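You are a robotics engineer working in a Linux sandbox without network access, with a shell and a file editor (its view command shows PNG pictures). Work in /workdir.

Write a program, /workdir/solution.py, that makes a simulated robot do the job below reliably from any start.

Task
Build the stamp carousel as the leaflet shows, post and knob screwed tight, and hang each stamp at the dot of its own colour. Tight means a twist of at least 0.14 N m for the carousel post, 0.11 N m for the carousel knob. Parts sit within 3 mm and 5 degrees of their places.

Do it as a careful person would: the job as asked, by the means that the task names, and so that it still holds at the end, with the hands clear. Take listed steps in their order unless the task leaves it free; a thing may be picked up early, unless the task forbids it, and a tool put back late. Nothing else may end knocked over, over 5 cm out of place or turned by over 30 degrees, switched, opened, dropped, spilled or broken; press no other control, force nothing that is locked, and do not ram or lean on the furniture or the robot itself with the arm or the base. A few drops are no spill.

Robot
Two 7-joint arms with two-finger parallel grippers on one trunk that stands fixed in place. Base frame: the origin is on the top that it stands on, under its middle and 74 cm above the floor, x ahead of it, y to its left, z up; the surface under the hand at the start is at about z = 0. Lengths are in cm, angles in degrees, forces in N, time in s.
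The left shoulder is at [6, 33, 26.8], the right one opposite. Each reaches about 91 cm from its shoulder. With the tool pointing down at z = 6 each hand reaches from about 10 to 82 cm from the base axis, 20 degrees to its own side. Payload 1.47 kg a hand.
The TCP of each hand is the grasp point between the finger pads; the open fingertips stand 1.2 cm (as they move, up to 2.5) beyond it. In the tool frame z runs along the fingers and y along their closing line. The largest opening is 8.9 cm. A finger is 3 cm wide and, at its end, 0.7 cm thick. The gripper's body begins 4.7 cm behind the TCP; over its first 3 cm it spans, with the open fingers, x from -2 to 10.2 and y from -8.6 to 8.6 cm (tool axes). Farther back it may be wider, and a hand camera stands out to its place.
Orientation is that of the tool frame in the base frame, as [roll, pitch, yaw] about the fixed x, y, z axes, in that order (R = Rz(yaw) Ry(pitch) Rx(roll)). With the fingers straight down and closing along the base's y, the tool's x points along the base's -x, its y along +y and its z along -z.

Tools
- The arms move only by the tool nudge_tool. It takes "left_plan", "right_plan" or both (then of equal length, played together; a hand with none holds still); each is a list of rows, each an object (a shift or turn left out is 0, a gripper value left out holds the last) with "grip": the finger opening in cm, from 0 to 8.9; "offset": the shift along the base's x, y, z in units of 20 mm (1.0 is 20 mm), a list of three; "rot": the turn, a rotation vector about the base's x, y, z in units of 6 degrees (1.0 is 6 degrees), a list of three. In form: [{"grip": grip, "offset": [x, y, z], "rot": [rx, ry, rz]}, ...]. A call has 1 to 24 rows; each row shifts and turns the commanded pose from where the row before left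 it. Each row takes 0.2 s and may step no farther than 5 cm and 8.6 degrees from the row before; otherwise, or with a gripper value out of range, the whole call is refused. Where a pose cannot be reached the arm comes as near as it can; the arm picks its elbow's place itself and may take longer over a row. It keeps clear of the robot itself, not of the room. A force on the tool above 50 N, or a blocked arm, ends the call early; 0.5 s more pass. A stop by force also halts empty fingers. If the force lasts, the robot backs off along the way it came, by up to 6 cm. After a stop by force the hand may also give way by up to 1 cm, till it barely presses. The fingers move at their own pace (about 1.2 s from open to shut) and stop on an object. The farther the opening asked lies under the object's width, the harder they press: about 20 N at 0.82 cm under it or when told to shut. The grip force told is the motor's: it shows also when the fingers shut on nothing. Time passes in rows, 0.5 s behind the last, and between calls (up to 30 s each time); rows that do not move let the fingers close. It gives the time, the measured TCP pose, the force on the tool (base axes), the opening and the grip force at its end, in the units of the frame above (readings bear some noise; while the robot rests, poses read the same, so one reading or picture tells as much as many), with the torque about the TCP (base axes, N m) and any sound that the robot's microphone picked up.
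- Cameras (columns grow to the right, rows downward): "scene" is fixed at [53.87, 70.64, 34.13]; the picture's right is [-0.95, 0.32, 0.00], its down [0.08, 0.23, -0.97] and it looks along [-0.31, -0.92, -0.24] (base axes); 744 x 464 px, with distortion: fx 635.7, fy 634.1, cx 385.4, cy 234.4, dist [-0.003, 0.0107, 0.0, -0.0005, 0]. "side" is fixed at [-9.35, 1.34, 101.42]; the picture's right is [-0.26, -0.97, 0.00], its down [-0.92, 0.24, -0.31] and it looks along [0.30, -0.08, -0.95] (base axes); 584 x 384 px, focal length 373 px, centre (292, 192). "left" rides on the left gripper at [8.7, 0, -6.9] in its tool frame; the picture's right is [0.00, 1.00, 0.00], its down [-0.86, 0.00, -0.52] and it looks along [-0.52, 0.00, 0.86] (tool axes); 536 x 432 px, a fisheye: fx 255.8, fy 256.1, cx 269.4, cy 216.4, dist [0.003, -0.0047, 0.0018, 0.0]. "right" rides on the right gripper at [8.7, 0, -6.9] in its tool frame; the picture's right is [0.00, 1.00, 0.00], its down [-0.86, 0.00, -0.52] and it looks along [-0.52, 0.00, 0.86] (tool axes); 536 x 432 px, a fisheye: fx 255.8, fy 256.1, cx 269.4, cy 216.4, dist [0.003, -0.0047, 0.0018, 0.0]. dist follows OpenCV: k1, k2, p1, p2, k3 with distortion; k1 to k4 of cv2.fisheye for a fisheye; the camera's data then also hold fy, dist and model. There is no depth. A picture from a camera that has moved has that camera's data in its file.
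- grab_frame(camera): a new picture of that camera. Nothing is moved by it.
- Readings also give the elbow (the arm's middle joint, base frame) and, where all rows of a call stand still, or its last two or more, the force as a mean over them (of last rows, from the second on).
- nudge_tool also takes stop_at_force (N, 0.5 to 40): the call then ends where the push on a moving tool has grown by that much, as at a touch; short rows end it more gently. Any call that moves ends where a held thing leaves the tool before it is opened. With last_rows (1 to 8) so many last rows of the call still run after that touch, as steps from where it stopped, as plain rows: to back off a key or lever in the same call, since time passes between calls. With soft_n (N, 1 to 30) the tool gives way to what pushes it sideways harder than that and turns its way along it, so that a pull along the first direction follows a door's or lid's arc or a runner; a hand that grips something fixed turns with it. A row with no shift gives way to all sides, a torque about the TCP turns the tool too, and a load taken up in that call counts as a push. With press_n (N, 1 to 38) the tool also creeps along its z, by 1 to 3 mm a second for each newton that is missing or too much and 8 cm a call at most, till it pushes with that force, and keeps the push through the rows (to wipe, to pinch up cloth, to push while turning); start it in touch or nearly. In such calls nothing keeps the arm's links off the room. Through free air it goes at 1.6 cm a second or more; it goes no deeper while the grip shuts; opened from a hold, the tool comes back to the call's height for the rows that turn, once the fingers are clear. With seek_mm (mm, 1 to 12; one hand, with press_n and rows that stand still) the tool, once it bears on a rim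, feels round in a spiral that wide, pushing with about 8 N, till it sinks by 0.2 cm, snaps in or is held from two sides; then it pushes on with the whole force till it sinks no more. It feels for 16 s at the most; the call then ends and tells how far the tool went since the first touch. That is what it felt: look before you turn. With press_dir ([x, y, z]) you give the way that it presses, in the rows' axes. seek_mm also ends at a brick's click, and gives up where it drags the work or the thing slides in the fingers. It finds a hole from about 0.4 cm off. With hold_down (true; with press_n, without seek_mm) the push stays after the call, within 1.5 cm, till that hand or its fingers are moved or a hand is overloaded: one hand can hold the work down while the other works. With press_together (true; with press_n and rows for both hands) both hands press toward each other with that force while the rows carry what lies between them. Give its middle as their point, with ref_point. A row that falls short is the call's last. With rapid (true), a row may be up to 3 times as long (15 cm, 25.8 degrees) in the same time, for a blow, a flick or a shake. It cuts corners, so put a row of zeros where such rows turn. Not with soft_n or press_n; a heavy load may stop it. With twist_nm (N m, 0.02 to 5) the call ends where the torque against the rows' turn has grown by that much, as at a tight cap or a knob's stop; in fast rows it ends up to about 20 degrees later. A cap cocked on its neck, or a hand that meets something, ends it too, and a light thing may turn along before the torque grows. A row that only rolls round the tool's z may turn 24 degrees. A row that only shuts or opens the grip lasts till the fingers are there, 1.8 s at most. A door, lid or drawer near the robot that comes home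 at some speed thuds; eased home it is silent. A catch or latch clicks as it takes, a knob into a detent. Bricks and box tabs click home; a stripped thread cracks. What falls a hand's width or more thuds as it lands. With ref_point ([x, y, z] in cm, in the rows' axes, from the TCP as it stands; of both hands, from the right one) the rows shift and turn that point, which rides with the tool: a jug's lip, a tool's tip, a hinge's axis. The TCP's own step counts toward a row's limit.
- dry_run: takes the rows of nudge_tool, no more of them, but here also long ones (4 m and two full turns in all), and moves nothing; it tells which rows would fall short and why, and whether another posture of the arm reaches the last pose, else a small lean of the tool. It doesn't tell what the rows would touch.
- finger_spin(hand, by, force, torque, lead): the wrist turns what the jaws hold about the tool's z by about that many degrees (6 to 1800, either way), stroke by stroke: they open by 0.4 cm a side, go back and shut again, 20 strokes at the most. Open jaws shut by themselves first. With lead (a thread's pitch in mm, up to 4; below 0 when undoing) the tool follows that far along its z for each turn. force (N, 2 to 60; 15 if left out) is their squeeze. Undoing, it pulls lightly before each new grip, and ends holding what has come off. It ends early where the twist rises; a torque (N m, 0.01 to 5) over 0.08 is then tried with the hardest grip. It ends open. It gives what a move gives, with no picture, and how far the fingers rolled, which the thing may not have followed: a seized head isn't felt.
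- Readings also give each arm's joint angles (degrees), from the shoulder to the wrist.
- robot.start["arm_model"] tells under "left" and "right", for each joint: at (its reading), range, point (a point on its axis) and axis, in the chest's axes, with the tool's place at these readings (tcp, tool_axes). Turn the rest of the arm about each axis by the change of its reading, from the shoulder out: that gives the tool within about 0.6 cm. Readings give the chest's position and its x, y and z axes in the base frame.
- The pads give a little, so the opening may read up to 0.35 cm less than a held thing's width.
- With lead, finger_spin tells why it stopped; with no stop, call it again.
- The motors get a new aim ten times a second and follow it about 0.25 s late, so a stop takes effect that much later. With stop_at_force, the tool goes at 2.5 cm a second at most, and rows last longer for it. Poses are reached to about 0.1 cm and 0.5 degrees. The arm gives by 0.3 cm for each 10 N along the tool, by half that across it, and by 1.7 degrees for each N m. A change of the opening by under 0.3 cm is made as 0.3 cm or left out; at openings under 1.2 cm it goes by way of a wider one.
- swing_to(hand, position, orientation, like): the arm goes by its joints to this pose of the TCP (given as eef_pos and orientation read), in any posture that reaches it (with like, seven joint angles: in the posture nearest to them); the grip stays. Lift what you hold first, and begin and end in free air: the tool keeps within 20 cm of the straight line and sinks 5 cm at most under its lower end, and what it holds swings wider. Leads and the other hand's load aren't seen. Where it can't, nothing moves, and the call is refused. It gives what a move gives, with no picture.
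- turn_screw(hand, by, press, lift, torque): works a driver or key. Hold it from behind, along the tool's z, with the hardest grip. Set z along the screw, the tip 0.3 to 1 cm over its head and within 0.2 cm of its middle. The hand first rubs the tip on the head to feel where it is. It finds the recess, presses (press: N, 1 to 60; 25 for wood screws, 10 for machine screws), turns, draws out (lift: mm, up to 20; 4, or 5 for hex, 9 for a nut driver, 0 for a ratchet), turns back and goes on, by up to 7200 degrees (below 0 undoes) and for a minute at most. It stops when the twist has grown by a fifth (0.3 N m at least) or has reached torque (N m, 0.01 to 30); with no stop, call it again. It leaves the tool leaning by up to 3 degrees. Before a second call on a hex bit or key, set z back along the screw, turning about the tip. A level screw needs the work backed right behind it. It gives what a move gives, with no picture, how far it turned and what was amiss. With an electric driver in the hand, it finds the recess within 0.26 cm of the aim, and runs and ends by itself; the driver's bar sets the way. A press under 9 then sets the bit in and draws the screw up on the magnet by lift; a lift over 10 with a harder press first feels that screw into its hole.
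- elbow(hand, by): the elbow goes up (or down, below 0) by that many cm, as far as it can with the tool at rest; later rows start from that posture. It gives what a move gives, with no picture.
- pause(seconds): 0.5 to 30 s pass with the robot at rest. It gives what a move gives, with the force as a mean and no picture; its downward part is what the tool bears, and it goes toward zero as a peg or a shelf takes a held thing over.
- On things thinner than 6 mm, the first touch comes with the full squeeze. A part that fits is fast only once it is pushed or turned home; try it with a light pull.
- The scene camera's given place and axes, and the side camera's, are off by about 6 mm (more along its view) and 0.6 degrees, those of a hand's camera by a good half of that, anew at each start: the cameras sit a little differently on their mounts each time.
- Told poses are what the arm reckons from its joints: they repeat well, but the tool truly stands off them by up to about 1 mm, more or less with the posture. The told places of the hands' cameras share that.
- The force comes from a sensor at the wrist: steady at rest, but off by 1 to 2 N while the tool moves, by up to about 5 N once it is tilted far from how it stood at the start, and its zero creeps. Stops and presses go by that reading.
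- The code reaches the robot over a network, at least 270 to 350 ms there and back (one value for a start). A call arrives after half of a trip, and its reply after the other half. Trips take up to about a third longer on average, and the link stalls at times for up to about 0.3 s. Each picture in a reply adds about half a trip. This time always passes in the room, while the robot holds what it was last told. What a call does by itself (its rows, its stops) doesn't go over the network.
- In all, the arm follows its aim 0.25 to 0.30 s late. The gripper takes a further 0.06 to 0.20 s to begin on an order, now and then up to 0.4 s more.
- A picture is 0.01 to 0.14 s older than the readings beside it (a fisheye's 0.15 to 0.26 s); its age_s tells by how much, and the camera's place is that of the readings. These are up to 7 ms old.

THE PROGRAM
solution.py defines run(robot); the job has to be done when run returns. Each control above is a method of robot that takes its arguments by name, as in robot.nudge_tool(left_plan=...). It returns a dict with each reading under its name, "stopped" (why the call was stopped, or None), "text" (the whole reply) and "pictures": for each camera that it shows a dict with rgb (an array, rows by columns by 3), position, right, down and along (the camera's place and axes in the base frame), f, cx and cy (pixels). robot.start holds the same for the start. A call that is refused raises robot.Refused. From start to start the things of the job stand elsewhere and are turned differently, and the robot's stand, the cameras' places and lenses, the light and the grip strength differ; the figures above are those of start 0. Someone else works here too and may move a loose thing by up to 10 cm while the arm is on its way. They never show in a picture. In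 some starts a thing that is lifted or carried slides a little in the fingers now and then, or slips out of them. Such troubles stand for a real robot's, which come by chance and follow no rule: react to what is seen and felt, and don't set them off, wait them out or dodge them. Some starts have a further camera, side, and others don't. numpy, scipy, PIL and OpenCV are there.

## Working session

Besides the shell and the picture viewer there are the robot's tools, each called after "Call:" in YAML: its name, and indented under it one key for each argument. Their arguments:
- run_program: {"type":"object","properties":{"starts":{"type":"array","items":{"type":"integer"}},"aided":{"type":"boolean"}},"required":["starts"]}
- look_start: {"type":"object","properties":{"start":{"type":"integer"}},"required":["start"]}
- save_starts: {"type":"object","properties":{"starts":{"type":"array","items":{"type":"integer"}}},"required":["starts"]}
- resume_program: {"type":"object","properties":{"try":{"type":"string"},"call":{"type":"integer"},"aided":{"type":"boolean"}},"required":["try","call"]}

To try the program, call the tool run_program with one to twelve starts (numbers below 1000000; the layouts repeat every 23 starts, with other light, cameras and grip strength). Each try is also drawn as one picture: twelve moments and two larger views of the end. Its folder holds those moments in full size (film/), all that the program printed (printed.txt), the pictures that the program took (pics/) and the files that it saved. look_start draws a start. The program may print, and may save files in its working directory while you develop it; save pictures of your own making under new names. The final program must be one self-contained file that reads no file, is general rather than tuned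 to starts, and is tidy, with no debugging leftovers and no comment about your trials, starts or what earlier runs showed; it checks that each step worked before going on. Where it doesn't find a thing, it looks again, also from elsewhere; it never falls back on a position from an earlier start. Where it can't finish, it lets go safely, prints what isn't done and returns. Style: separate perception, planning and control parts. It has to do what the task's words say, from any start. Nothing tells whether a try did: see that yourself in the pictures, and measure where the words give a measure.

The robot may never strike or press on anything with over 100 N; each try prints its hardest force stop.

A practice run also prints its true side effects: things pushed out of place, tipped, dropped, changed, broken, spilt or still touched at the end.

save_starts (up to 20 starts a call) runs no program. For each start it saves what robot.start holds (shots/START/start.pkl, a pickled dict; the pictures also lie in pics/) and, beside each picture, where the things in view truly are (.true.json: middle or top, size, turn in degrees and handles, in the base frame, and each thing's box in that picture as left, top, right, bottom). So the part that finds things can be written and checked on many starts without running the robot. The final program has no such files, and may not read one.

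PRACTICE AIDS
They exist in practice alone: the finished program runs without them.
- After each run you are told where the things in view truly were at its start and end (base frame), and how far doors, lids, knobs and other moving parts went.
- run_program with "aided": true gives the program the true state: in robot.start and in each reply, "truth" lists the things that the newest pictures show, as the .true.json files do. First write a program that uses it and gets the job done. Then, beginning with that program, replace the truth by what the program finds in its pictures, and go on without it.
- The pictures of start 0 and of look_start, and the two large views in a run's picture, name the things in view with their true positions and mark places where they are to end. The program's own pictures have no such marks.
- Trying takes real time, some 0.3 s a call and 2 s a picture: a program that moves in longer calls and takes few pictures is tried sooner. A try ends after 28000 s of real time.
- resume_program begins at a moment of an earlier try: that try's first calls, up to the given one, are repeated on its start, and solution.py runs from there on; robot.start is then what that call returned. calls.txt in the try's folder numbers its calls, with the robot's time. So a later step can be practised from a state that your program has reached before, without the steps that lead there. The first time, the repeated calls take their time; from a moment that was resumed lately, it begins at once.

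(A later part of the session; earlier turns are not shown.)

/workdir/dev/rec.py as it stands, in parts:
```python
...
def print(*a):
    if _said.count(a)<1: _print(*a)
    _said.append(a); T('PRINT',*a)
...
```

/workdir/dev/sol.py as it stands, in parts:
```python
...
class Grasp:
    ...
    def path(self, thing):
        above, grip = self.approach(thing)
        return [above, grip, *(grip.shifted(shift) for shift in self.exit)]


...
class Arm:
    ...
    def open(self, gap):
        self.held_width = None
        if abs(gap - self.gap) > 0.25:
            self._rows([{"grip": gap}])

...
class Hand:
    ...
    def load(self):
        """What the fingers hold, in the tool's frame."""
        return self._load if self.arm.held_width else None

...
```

```bash
cd /workdir && cat dev/ed.py dev/build.py dev/rec.py dev/tr.sh dev/pv.py dev/t_plan.py dev/t_why.py; ls; ls runs 2>/dev/null | tail
```

```text
def sub(p,a,b):
    p='/workdir/'+p; s=open(p).read(); assert s.count(a)==1,(p,a,s.count(a)); open(p,'w').write(s.replace(a,b))
def cut(p,a,b,new):
    p='/workdir/'+p; s=open(p).read(); i=s.index(a); j=s.index(b,i) if b else len(s); open(p,'w').write(s[:i]+new+s[j:])
import sys,glob
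upto=[a for a in sys.argv[1:] if a.isdigit()]
extra=[a for a in sys.argv[1:] if not a.isdigit()]
parts=[f for f in sorted(glob.glob('/workdir/src/[0-9]*.py')) if not upto or int(f.split('/')[-1][:2])<=int(upto[0])]
text='\n\n'.join(open(f).read().rstrip()+'\n' for f in parts+extra)
compile(text,'solution.py','exec')
open('/workdir/solution.py','w').write(text); open('/workdir/dev/sol.py','w').write('\n\n'.join(open(f).read().rstrip()+'\n' for f in parts))
print(len(text.splitlines()),'lines')
import sys, pickle, time, traceback, io
_LOG=open('trace.txt','w',buffering=1)
def T(*a): _LOG.write('[%d] '%len(REC.calls)+' '.join(str(x) for x in a)+'\n')
_print=print
_said=[]
def print(*a):
    if _said.count(a)<1: _print(*a)
    _said.append(a); T('PRINT',*a)
np.set_printoptions(precision=2,suppress=True,linewidth=200)
LIMIT=1500
class Recorder:
    def __init__(s, robot):
        s._r=robot; s.start=robot.start; s.Refused=robot.Refused; s.calls=[]; s.notes=[]
    def __getattr__(s,name):
        f=getattr(s._r,name)
        def call(**kw):
            if len(s.calls)>LIMIT: raise RuntimeError('call budget')
            try: r=f(**kw)
            except s.Refused as e:
                s.calls.append((name,kw,{'refused':str(e)})); T('REFUSED',name,str(e)[:120]); raise
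            c={k:v for k,v in r.items() if k not in('pictures','text')}; c['pictures']={k:{a:b for a,b in v.items() if a!='rgb'} for k,v in r.get('pictures',{}).items()}
            s.calls.append((name,kw,c))
            if name=='swing_to' and not r.get('stopped') and np.abs(np.array(r[kw['hand']+'_joint angles'])-kw['like']).max()>15: T('DEVIATED',np.round(kw['like']),r[kw['hand']+'_joint angles'])
            if name=='finger_spin' and not r.get('stopped') and r['fingers rolled']<870: T('SPINTEXT',r['text'][-260:].replace('\n',' / '))
            if r.get('stopped') or r.get('heard') or name=='finger_spin' or 'seek_mm' in kw:
                T('  ~',name,'seek' if 'seek_mm' in kw else '',(r.get('stopped') or '')[:70],'heard',r.get('heard'),r.get('right_eef_pos'),r.get('right_contact_force'),{k:v for k,v in c.items() if not k.startswith(('left_','right_','chest','pictures','stopped','truth','heard','right joints','clock'))})
            return r
        return call
    def save(s): pickle.dump(dict(start=s.start,calls=s.calls,notes=s.notes),open('log.pkl','wb'))
def _spy(cls,name,after=None,before=None):
    f=getattr(cls,name)
    def g(self,*a,**k):
        pre=before(self,*a,**k) if before else None
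        r=f(self,*a,**k)
        if after: after(self,r,pre,*a,**k)
        return r
    setattr(cls,name,g)
def _P(p): return '%s y%.1f t%.1f'%(p.pos,p.yaw,p.tilt)
def _note(kind,t): REC.notes.append((len(REC.calls),kind,t.shape.name,t.pose.pos,t.pose.rot))
def _refit(self,r,pre,shape,pics):
    t=self.things[shape]
    if len(pics)<3 or not r: T('refit',shape.name,r,'d',t.pose.pos-pre.pose.pos,'yaw %.1f tilt %.1f sup %.2f paint %.2f lab %.2f'%(wrap(t.pose.yaw-pre.pose.yaw),t.pose.tilt,t.support,paint_match(t,pics,self.others(shape)),t.label)); _note('refit',t)
def _mounted(self,r,pre,shape,pics,*a):
    if shape not in self.things: return
    t=self.things[shape]; d=self.seat(shape).inverse()@t.pose
    T('mounted',shape.name,r,'rel',d(shape.height/2*UP)-shape.height/2*UP,rotvec(d.rot),'sup %.2f paint %.2f'%(t.support,paint_match(t,pics,self.others(shape)))); _note('mounted',t)
_was=lambda self,shape,*a: self.things.get(shape)
_spy(Bench,'refit',_refit,_was); _spy(Bench,'refit_mounted',_mounted,_was)
def _car(self,r,pre,pics,disc=None):
    d=disc or next((d for d in (SMALL_DISC,LARGE_DISC) if d in self.mounted),None)
    if d: _refit(self,r,pre[d],d,pics)
_spy(Bench,'refit_carousel',_car,lambda self,*a: dict(self.things))
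_spy(Bench,'take_stock',lambda self,r,pre,*a: (T('stock: missing',[s.name for s in KIT if s not in self.things],'lying',[t.shape.name for t in self.others() if not t.stands],'changed',[(t.shape.name,_P(t.pose)) for t in self.others() if pre and (t.shape not in pre or pose_distance(t.pose,pre[t.shape].pose)>.5)],'leaflet %.1f'%self.room.leaflet.point[0]),[_note('stock',t) for t in self.others()]),lambda self,*a: dict(self.things))
def _looked(self,pic,pre):
    if self.load:
        d=self.load.pose@pre.pose.inverse(); g=np.array([0,0,PAD_DEPTH])
        T('inhand',self.load.shape.name,'d',d(g)-g,rotvec(d.rot),'sup %.2f'%self.load.support); _note('hand',pic.load[0])
_spy(Hand,'look',_looked,lambda self: self.load)
_spy(Hand,'take',None,lambda self,t,g: T('take',t.shape.name,_P(t.pose),'side %.0f lean %.0f w %.1f exit %d'%(g.pose.yaw,np.degrees(np.arctan2(g.pose.rot[2,0],-g.pose.rot[2,2])),g.width,len(g.exit))))
_spy(Hand,'release',None,lambda self,t,mounted=False: T('release',t.shape.name,'off',self.held().pose.pos-t.pose.pos,'F',self.arm.force))
_spy(Hand,'lower',lambda self,r,pre,h,st: r and T('lower %.2f'%(self.held().pose.pos[2]-SEAT[self.load.shape]),'xy',(self.held().pose.pos-self.bench.seat(self.load.shape).pos)[:2],'F',self.arm.force))
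_spy(Hand,'is_caught',lambda self,r,pre: T('caught',r,[c['right_contact_force'] for n,k,c in REC.calls[-5:] if n=='pause']))
_spy(Builder,'work_with',None,lambda self,h: h is not self.hand and T('work with',h.arm.side))
def _state(b): return dict(bench=b.bench,mount=b.hand.mount,load=b.hand.load,way_out=b.hand.way_out,tight=b.tight,stale=b.stale,aim=b.arm.aim,held=b.arm.held_width)
def _attempt(self,what,*a):
    T('=====',what,'cpu %.0f clock %s'%(time.process_time(),self.arm.reading.get('clock')))
    st=_state(self); st['bench']=dict(vars(self.bench)); st['mount']=self.right.mount.error
    for k in('mount','aim'): st[k]=(st[k].pos,st[k].rot)
    b=st['bench']; st['bench']=dict(things={s.name:(t.pose.pos,t.pose.rot,t.label) for s,t in b['things'].items()},mounted=[s.name for s in b['mounted']],walls=[(w.point,w.facing) for w in b['room'].walls],leaflet=(b['room'].leaflet.point,b['room'].leaflet.facing),clutter=b['clutter'] and vars(b['clutter']))
    st['load']=st['load'] and (st['load'].shape.name,st['load'].pose.pos,st['load'].pose.rot); st['way_out']=[(p.pos,p.rot) for p in st['way_out']]; st['tight']=[s.name for s in st['tight']]
    REC.notes.append((len(REC.calls),'state',what,st))
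_spy(Builder,'attempt',None,_attempt)
_rest=Arm.rest
def _rest2(self,*a):
    fr=sys._getframe(1); w=fr.f_code.co_name=='wrench'
    if w: before=fr.f_locals['twist']()
    _rest(self,*a)
    if w: T('  wrench %.3f %.3f F'%(before,fr.f_locals['twist']()),self.force-fr.f_locals['idle_force'])
Arm.rest=_rest2
_run=run
def run(robot):
    global REC
    REC=r=Recorder(robot); t=time.process_time()
    try: _run(r)
    except RuntimeError as e: print(e)
    finally: r.save(); print('cpu %.0f s, calls %d'%(time.process_time()-t,len(r.calls)))
#!/bin/bash
# tr.sh run start from-pattern [lines]
f=$(ls -d /workdir/runs/$(printf %03d $1)_start$2)/trace.txt
sed -n "/$3/,\$p" $f | sed 's/ heard None//; s/{"right joints allow.*//; s/ stamp//; s/  */ /g; s/ lab 0.00//; s/stopped (right hand): //' | cut -c1-${5:-170} | head -${4:-60}
import sys; sys.path.insert(0,'/workdir/dev')
import pickle,glob,os,time
from cam import hs,vs,truth,start
from sol import *
np.set_printoptions(precision=2,suppress=True,linewidth=200)
class Fake:
    def __init__(s,start): s.start=start
def folder(n,s=None): return sorted(glob.glob(f'/workdir/runs/{n:03d}_start{"*" if s is None else s}'))[0]
def load(d,mount=None,first=True,only=None):
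    "pictures of a run; each has .call"
    L=pickle.load(open(d+'/log.pkl','rb')); S=L['start']; mount=mount or Mount()
    r,l=Arm(Fake(S),'right'),Arm(Fake(S),'left'); mast=np.vstack([beads(*c,2.0) for c in MAST_CAPSULES])
    files=[f for f in sorted(glob.glob(d+'/pics/*_right.png'),key=lambda f:int(os.path.basename(f).split('_')[0])) if int(os.path.basename(f).split('_')[0])>0]
    out=[]; k=0
    def add(data,i):
        p=Picture(data,r.pose,r.gap,mount,np.vstack([mast,l.spheres(),r.spheres(False)])); p.call=i; out.append(p)
    if first and 'right' in S.get('pictures',{}): add(S['pictures']['right'],0)
    for i,(name,kw,c) in enumerate(L['calls'],1):
        if 'right_eef_pos' in c: r.reading=l.reading=c
        if 'right' in c.get('pictures',{}):
            if only is None or only(i): add(dict(c['pictures']['right'],rgb=cv2.imread(files[k])[...,::-1]),i)
            k+=1
    return out,L
def bgr(pic,gain=170): return np.clip(pic.rgb[...,::-1]*gain,0,255).astype(np.uint8)
def draw(pic,things,others=(),zoom=4,size=None,at=None,gain=170,text=None):
    im=bgr(pic,gain)
    tr=[Trace(t,pic,[o for o in list(things)+list(others) if o is not t],3) for t in things]
    px=np.vstack([t.pixels for t in tr]+[np.zeros((0,2))])
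    if size is None: c=pic.size/2; size=pic.size
    else: c=pic.project(np.array(at,float)) if at is not None else (px.min(0)+px.max(0))/2 if len(px) else pic.size/2
    size=np.broadcast_to(size,2); o=np.round(c-size/2)
    M=np.array([[zoom,0,-o[0]*zoom],[0,zoom,-o[1]*zoom]],float)
    im=cv2.warpAffine(im,M,tuple(int(a*zoom) for a in size),flags=cv2.INTER_CUBIC)
    for t in tr:
        if not len(t.points): continue
        off,w=t.edges(.8)
        for p,k in zip(t.pixels,w): cv2.circle(im,tuple(int(v) for v in (p-o)*zoom*8),9 if zoom>2 else 5,(0,255,0) if k>.4 else (0,0,255),-1,cv2.LINE_AA,3)
    if text is not None: cv2.putText(im,str(text),(4,16),0,.55,(0,255,255),2)
    return im
def sheet(ims,n,name='a'): cv2.imwrite(f'/workdir/v/{name}.png',vs([hs(ims[i:i+n]) for i in range(0,len(ims),n)]))
def true_things(s):
    out={}
    for n,t in truth(s).items():
        x,y,_=t['centre']; z=t['foot_top_z'][0]; c=n.split()[0]
        if 'stamp' in n: out[c]=Thing(next(x for x in DISC_OF if x.name.startswith(c)),Pose.upright(x,y,z,t['yaw']-90))
        else:
            sh={'carousel':FOOT,'spacer':SPACER,'large':LARGE_DISC,'small':SMALL_DISC}[c]; out[sh.name]=Thing(sh,Pose.upright(x,y,z,t['yaw']))
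    return out
SETS=[(19,s) for s in (0,1,2,3,4,5,6,7,8,9,11)]+[(18,15),(18,18)]
def calibrated(n,s):
    m=Mount(); a,b,c=pickle.load(open('/workdir/dev/cal.pkl','rb'))[s]; m.error=Pose(a,b); P,L=load(folder(n,s),m)
    return P,{k:Thing(t.shape,Pose(*c[k])) for k,t in true_things(s).items()}
BY={s.name:s for s in KIT}
def state_at(L,call):
    "things known at a call (from notes)"
    things={}; mounted=set(); mount=Mount(); st=None
    for n in L['notes']:
        if n[0]>call: break
        if n[1]=='state':
            st=n[3]; things={BY[k]:Thing(BY[k],Pose(p,r),0,l) for k,(p,r,l) in st['bench']['things'].items()}; mount.error=Pose(*st['mount']); mounted={BY[k] for k in st['bench']['mounted']}
        elif n[1] in('refit','mounted','stock'): things[BY[n[2]]]=Thing(BY[n[2]],Pose(n[3],n[4]))
    return things,mounted,mount,st
def run_pics(n,s=None,calls=None):
    d=folder(n,s); L=pickle.load(open(d+'/log.pkl','rb')); mount=state_at(L,10**9)[2]
    P,L=load(d,mount,False,(lambda i:i in calls) if calls else None)
    for p in P:
        p.load=[Thing(BY[n[2]],Pose(n[3],n[4])) for n in L['notes'] if n[0]==p.call and n[1]=='hand']
    return P,L
def restore(L,call):
    "a Builder (no robot) as it was after that call"
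    things,mounted,mount,st=state_at(L,call); b=Builder(Fake(L['start'])); B=b.bench; s=st['bench']
    B.things,B.mounted,B.calibrated=things,mounted,True
    B.room=Room(tuple(Line(*w) for w in s['walls']),Line(*s['leaflet']))
    if s['clutter']: B.clutter=Clutter.__new__(Clutter); vars(B.clutter).update(s['clutter'])
    b.hand=b.right; b.hand.mount.error=mount.error; b.stale=False
    c=next(c for _,_,c in L['calls'][call-1::-1] if 'right_eef_pos' in c); b.arm.reading=b.left.arm.reading=c; b.arm.aim=b.arm.pose
    return b
def log(n,s=None): return pickle.load(open(folder(n,s)+'/log.pkl','rb'))
from pv import *
BY={s.name:s for s in KIT}
def builder(n,s):
    L=pickle.load(open(folder(n,s)+'/log.pkl','rb')); b=Builder(Fake(L['start'])); last=[c for _,_,c in L['calls'] if 'right_eef_pos' in c][-1]
    b.hand=b.right; b.arm.reading=b.left.arm.reading=last; d=pickle.load(open(f'/tmp/bench{s}.pkl','rb')); B=b.bench; B.room,B.clutter=d['room'],d['clutter']
    for k,(p,l) in d['things'].items(): B.put(Thing(BY[k],p,label=l))
    return b
def desc(g): return '%d/%d%s'%(round(g.pose.yaw),round(np.degrees(np.arctan2(g.pose.rot[2,0],-g.pose.rot[2,2]))),'s' if len(g.exit)>1 else '')
def plan(b,shape,routes,now):
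    t=b.bench.things[shape]; ex=exits(t,b.hand.obstacles([shape]),b.bench.things[FOOT].pose.pos); fr=b.free(shape,routes)
    return next(filter(None,(plan_pick(b.hand.planner(opening_for(h.width),[shape]),t,h,ex,fr,now) for h in t.handles)),[])
def spare(b,shape,rests=[UPRIGHT]):
    return table_routes(free_spots(b.bench,b.hand.obstacles([shape]),b.bench.things[shape].middle*(1,1,0),max(2.5,shape.radius if rests[0] is UPRIGHT else shape.height/2+1)),shape,rests)
if __name__=='__main__':
  for n,s in SETS[int(sys.argv[1]):int(sys.argv[2])]:
    b=builder(n,s); B=b.bench; out=[]; t0=time.time(); now=b.arm.joints
    def pick(shape,routes,quiet=True):
        global now
        t=time.time(); ch=plan(b,shape,routes,now)
        if not ch:
            ch=plan(b,shape,spare(b,shape),now)
            return '%s NONE at %s d%.0f wall %.0f -> %s'%(shape.name[:5],B.things[shape].pose.pos[:2].round(),norm(B.things[shape].pose.pos-(6,-33,0)),B.room.walls[0].distance(B.things[shape].pose.pos),desc(ch[0][2]) if ch else 'NEVER')
        pl=b.hand.planner(shape.handle.width+1.7); w=pl.way(now,ch[0][1])
        if not w or time.time()-t>8: print(' ',s,shape.name,bool(w),now.round(),ch[0][1].round(),pl.chain.pose(now).pos.round(),pl.chain.pose(ch[0][1]).pos.round(),pl.clearance(np.linspace(now,ch[0][1],12)).round(1),len(pl._stopovers(now,ch[0][1],2,80)))
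        now=ch[0][1]
        if quiet and w and len(w)<4 and ch[0][0]<5 and len(ch[0][2].exit)==1 and time.time()-t<8: return ''
        return '%s %s %.1f%s %.0fs'%(shape.name[:3],desc(ch[0][2]),ch[0][0],'' if w and len(w)<4 else ' way%s'%(w and len(w)),time.time()-t)
    c=B.things[FOOT].pose.pos
    for sh in B.loose():
        if norm((B.things[sh].middle-c)[:2])<ELBOW_ROOM and sh not in (POST,LARGE_DISC):
            r=spare(b,sh); out.append('aside:'+pick(sh,r)); B.put(B.things[sh].at(r[0][-1]))
    for sh in [POST,LARGE_DISC,*[LARGE_DISC.stamps[k] for k in STAMP_ORDER[LARGE_DISC]],SPACER,SMALL_DISC,KNOB,*SMALL_DISC.stamps]:
        out.append(pick(sh,stack_routes(B,sh) if sh in SEAT else hanging_routes(B,sh))); B.forget(sh); B.put(Thing(sh,B.seat(sh)),True)
        if sh is POST:
            t=B.things[POST]; sw=lambda g,a:g.turned(turn(UP,-a),t.pose.pos)
            ch=b.plan_grip(t,grasps(t,COLLAR),lambda g:[sw(g,12),sw(g,24)]); out.append('collar '+(desc(ch[0][2])+' %.1f'%ch[0][0] if ch else 'NONE'))
    t1=time.time()
    if len(sys.argv)>3:
        for sh in list(DISC_OF)[::2]: out.append('re:'+pick(sh,hanging_routes(B,sh),False))
        out.append('views '+str([bool(b.hand.planner().choices(view_options(c+10.3*UP,23,[a],-15),now,2)) for a in range(0,360,60)]))
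    print(s,'%.0fs'%(t1-t0),' | '.join(o for o in out if o))
from t_plan import *
def why(b,sh):
    B=b.bench; t=B.things[sh]; ex=exits(t,b.hand.obstacles([sh]),B.things[FOOT].pose.pos)
    print(sh.name,t.pose.pos,'wall %.0f'%B.room.walls[0].distance(t.pose.pos),'exits',len(ex),[len(e) for e in ex[:2]],'near',[(o.shape.name[:5],round(norm(o.pose.pos-t.pose.pos))) for o in B.others(sh) if norm(o.pose.pos-t.pose.pos)<16],'clutter %.1f'%B.clutter.distance(t.middle[None])[0])
    for H in (b.right,b.left):
        pl=H.planner(opening_for(sh.handle.width),[sh]); G=grasps(t,replace(sh.handle,leans=(0,-20,20,-40,40,-55,55,70,-70,85)))
        if H is b.left: s=b.right.arm.spheres(); pl.obstacles.spheres=np.vstack([fixtures(),s[:len(pl.chain.sphere_link)][pl.chain.sphere_link<1]])
        c=np.array([pl.tool_clearance(g.path(t)) for g in G]); out=[]
        for g in [G[i] for i in np.argsort(-c)[:60] if c[i]>0]:
            P=pl.postures(g.path(t),H.arm.joints)
            if P: out.append('%s %.1f/%.1f'%(desc(g),pl.tool_clearance(g.path(t)),P[0][0]))
        print('   ',H.arm.side,'best tool %.2f n %d'%(c.max(),(c>0).sum()),len(out),out[:7])
def at(n,s,what):
    L=log(n,s); return restore(L,next(x[0] for x in L['notes'] if x[1]=='state' and what in x[2]))
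if __name__=='__main__':
  for s,name in ((8,'white'),(10,'white'),(6,'brown')): why(at(24,s,name),BY[name+' stamp'])
dev
pics
runs
shots
solution.py
src
start0
v
025_start6
026_start6
027_start6
028_start6
029_start10
029_start12
029_start16
029_start6
029_start8
030_start6
```

```bash
cd /workdir; dev/tr.sh 29 16 "make room" 14 260; grep -n "PRINT" runs/029_start16/trace.txt | head -20; grep -n "PRINT" runs/029_start12/trace.txt | head
```

```text
[2] ===== make room round the foot cpu 0 clock 0.0
[2] work with right
[31] stock: missing [] lying ['spacer'] changed [] leaflet 52.0
[35] refit purple True d [0.04 0.05 0. ] yaw -0.3 tilt 0.0 sup 0.71 paint 1.04 lab 0.09
[35] take purple [ 25.11 -27.79 0. ] y-152.8 t0.0 side 0 lean 20 w 2.2 exit 1
[43] inhand purple d [ 0.06 -0.01 -0.16] [ 0.37 -0.07 -0.54] sup 0.56
[45] ~ nudge_tool stopped in row 19 (right hand): the force on the tool changed by as mu [28.19, -46.96, 7.89] [-0.2, 0.7, 0.2] {}
[45] release purple off [0.05 0. 0.15] F [-0.2 0.7 0.2]
[46] ===== put the post on cpu 32 clock 121.1
[52] refit post True d [0. 0. 0.] yaw 0.0 tilt 0.0 sup 0.57 paint 0.98
[52] take post [ 46.59 -25.61 1.2 ] y-0.0 t0.0 side -165 lean 0 w 1.0 exit 1
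[59] inhand post d [ 0. 0.02 -0.13] [0.09 0.15 0. ] sup 0.67
[59] refit foot True d [ 0.01 0.03 -0. ] yaw 0.0 tilt 0.0 sup 0.91 paint 1.08
[68] ~ nudge_tool stopped in row 13 (right hand): the force on the tool changed by as mu [35.78, -25.44, 15.72] [0.3, -0.2, 0.6] {}
112:[307] PRINT Trying to hang the green stamp: the part slipped out of the fingers.
143:[404] PRINT Trying to put the spacer on: the spacer can't be moved to a free spot.
144:[404] PRINT Stopping: could not put the spacer on.
147:[405] PRINT Not done: spacer not in place, small disc not in place, knob not in place, teal stamp not in place, brown stamp not in place, grey stamp not in place, pink stamp not in place, knob not tight.
148:[405] PRINT cpu 76 s, calls 405
67:[180] PRINT Trying to hang the purple stamp: the arm has no free way there.
71:[189] PRINT Trying to hang the purple stamp: the part slipped out of the fingers.
78:[232] PRINT Trying to hang the purple stamp: the arm has no free way there.
91:[312] PRINT Trying to hang the white stamp: the white stamp can't be moved to a free spot.
122:[380] PRINT Trying to hang the green stamp: the arm has no free way there.
149:[443] PRINT Trying to hang the white stamp: the white stamp can't be moved to a free spot.
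161:[464] PRINT Trying to hang the white stamp: the white stamp can't be moved to a free spot.
170:[484] PRINT Stopping: not all stamps would go to their places.
173:[485] PRINT Not done: spacer not in place, small disc not in place, knob not in place, white stamp not in place, teal stamp not in place, brown stamp not in place, grey stamp not in place, pink stamp not in place, knob not tight.
174:[485] PRINT cpu 340 s, calls 485
```

```bash
cd /workdir && cat > dev/t_stops.py <<'E'
import pickle,glob,re,collections,sys
sys.path.insert(0,'/workdir/dev')
C=collections.Counter()
for f in sorted(glob.glob('/workdir/runs/0[2-9]*/log.pkl')):
    try: L=pickle.load(open(f,'rb'))
    except Exception as e: continue
    for n,k,c in L['calls']:
        s=c.get('stopped') or c.get('refused')
        if s: C[n+': '+re.sub(r'[-\d.]+','#',s)[:230]]+=1
for k,v in C.most_common(): print(v,k)
E
python3 dev/t_stops.py
```

```text
470 swing_to: it found no way there; nothing moved
313 nudge_tool: stopped in row # (right hand): the force on the tool changed by as much as was asked; the commanded pose now lies on the row's line, as far along as the tool got
17 finger_spin: it turns too hard, or the strokes slip, at about # N m
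12 finger_spin: the twist at the wrist rose to the torque asked for
10 nudge_tool: stopped in row # (right hand): it sank and bears again, or is held from two sides; the commanded pose is now the measured one
9 nudge_tool: stopped in row # (right hand): the held thing left the tool; the commanded pose is now the measured one
4 swing_to: stopped (right hand): the held thing left the tool; the commanded pose is now the measured one
1 swing_to: stopped (right hand): the arm was blocked (forearm on something outside); the commanded pose is now the measured one
1 swing_to: stopped (right hand): the arm was blocked (upper arm on something outside); the commanded pose is now the measured one
1 nudge_tool: stopped in row # (right hand): the force on the tool passed its limit at # N (the readings are from after the stop); the commanded pose is now the measured one
1 nudge_tool: stopped in row # (right hand): the arm was blocked (arm near the robot's body); the commanded pose is now the measured one
```

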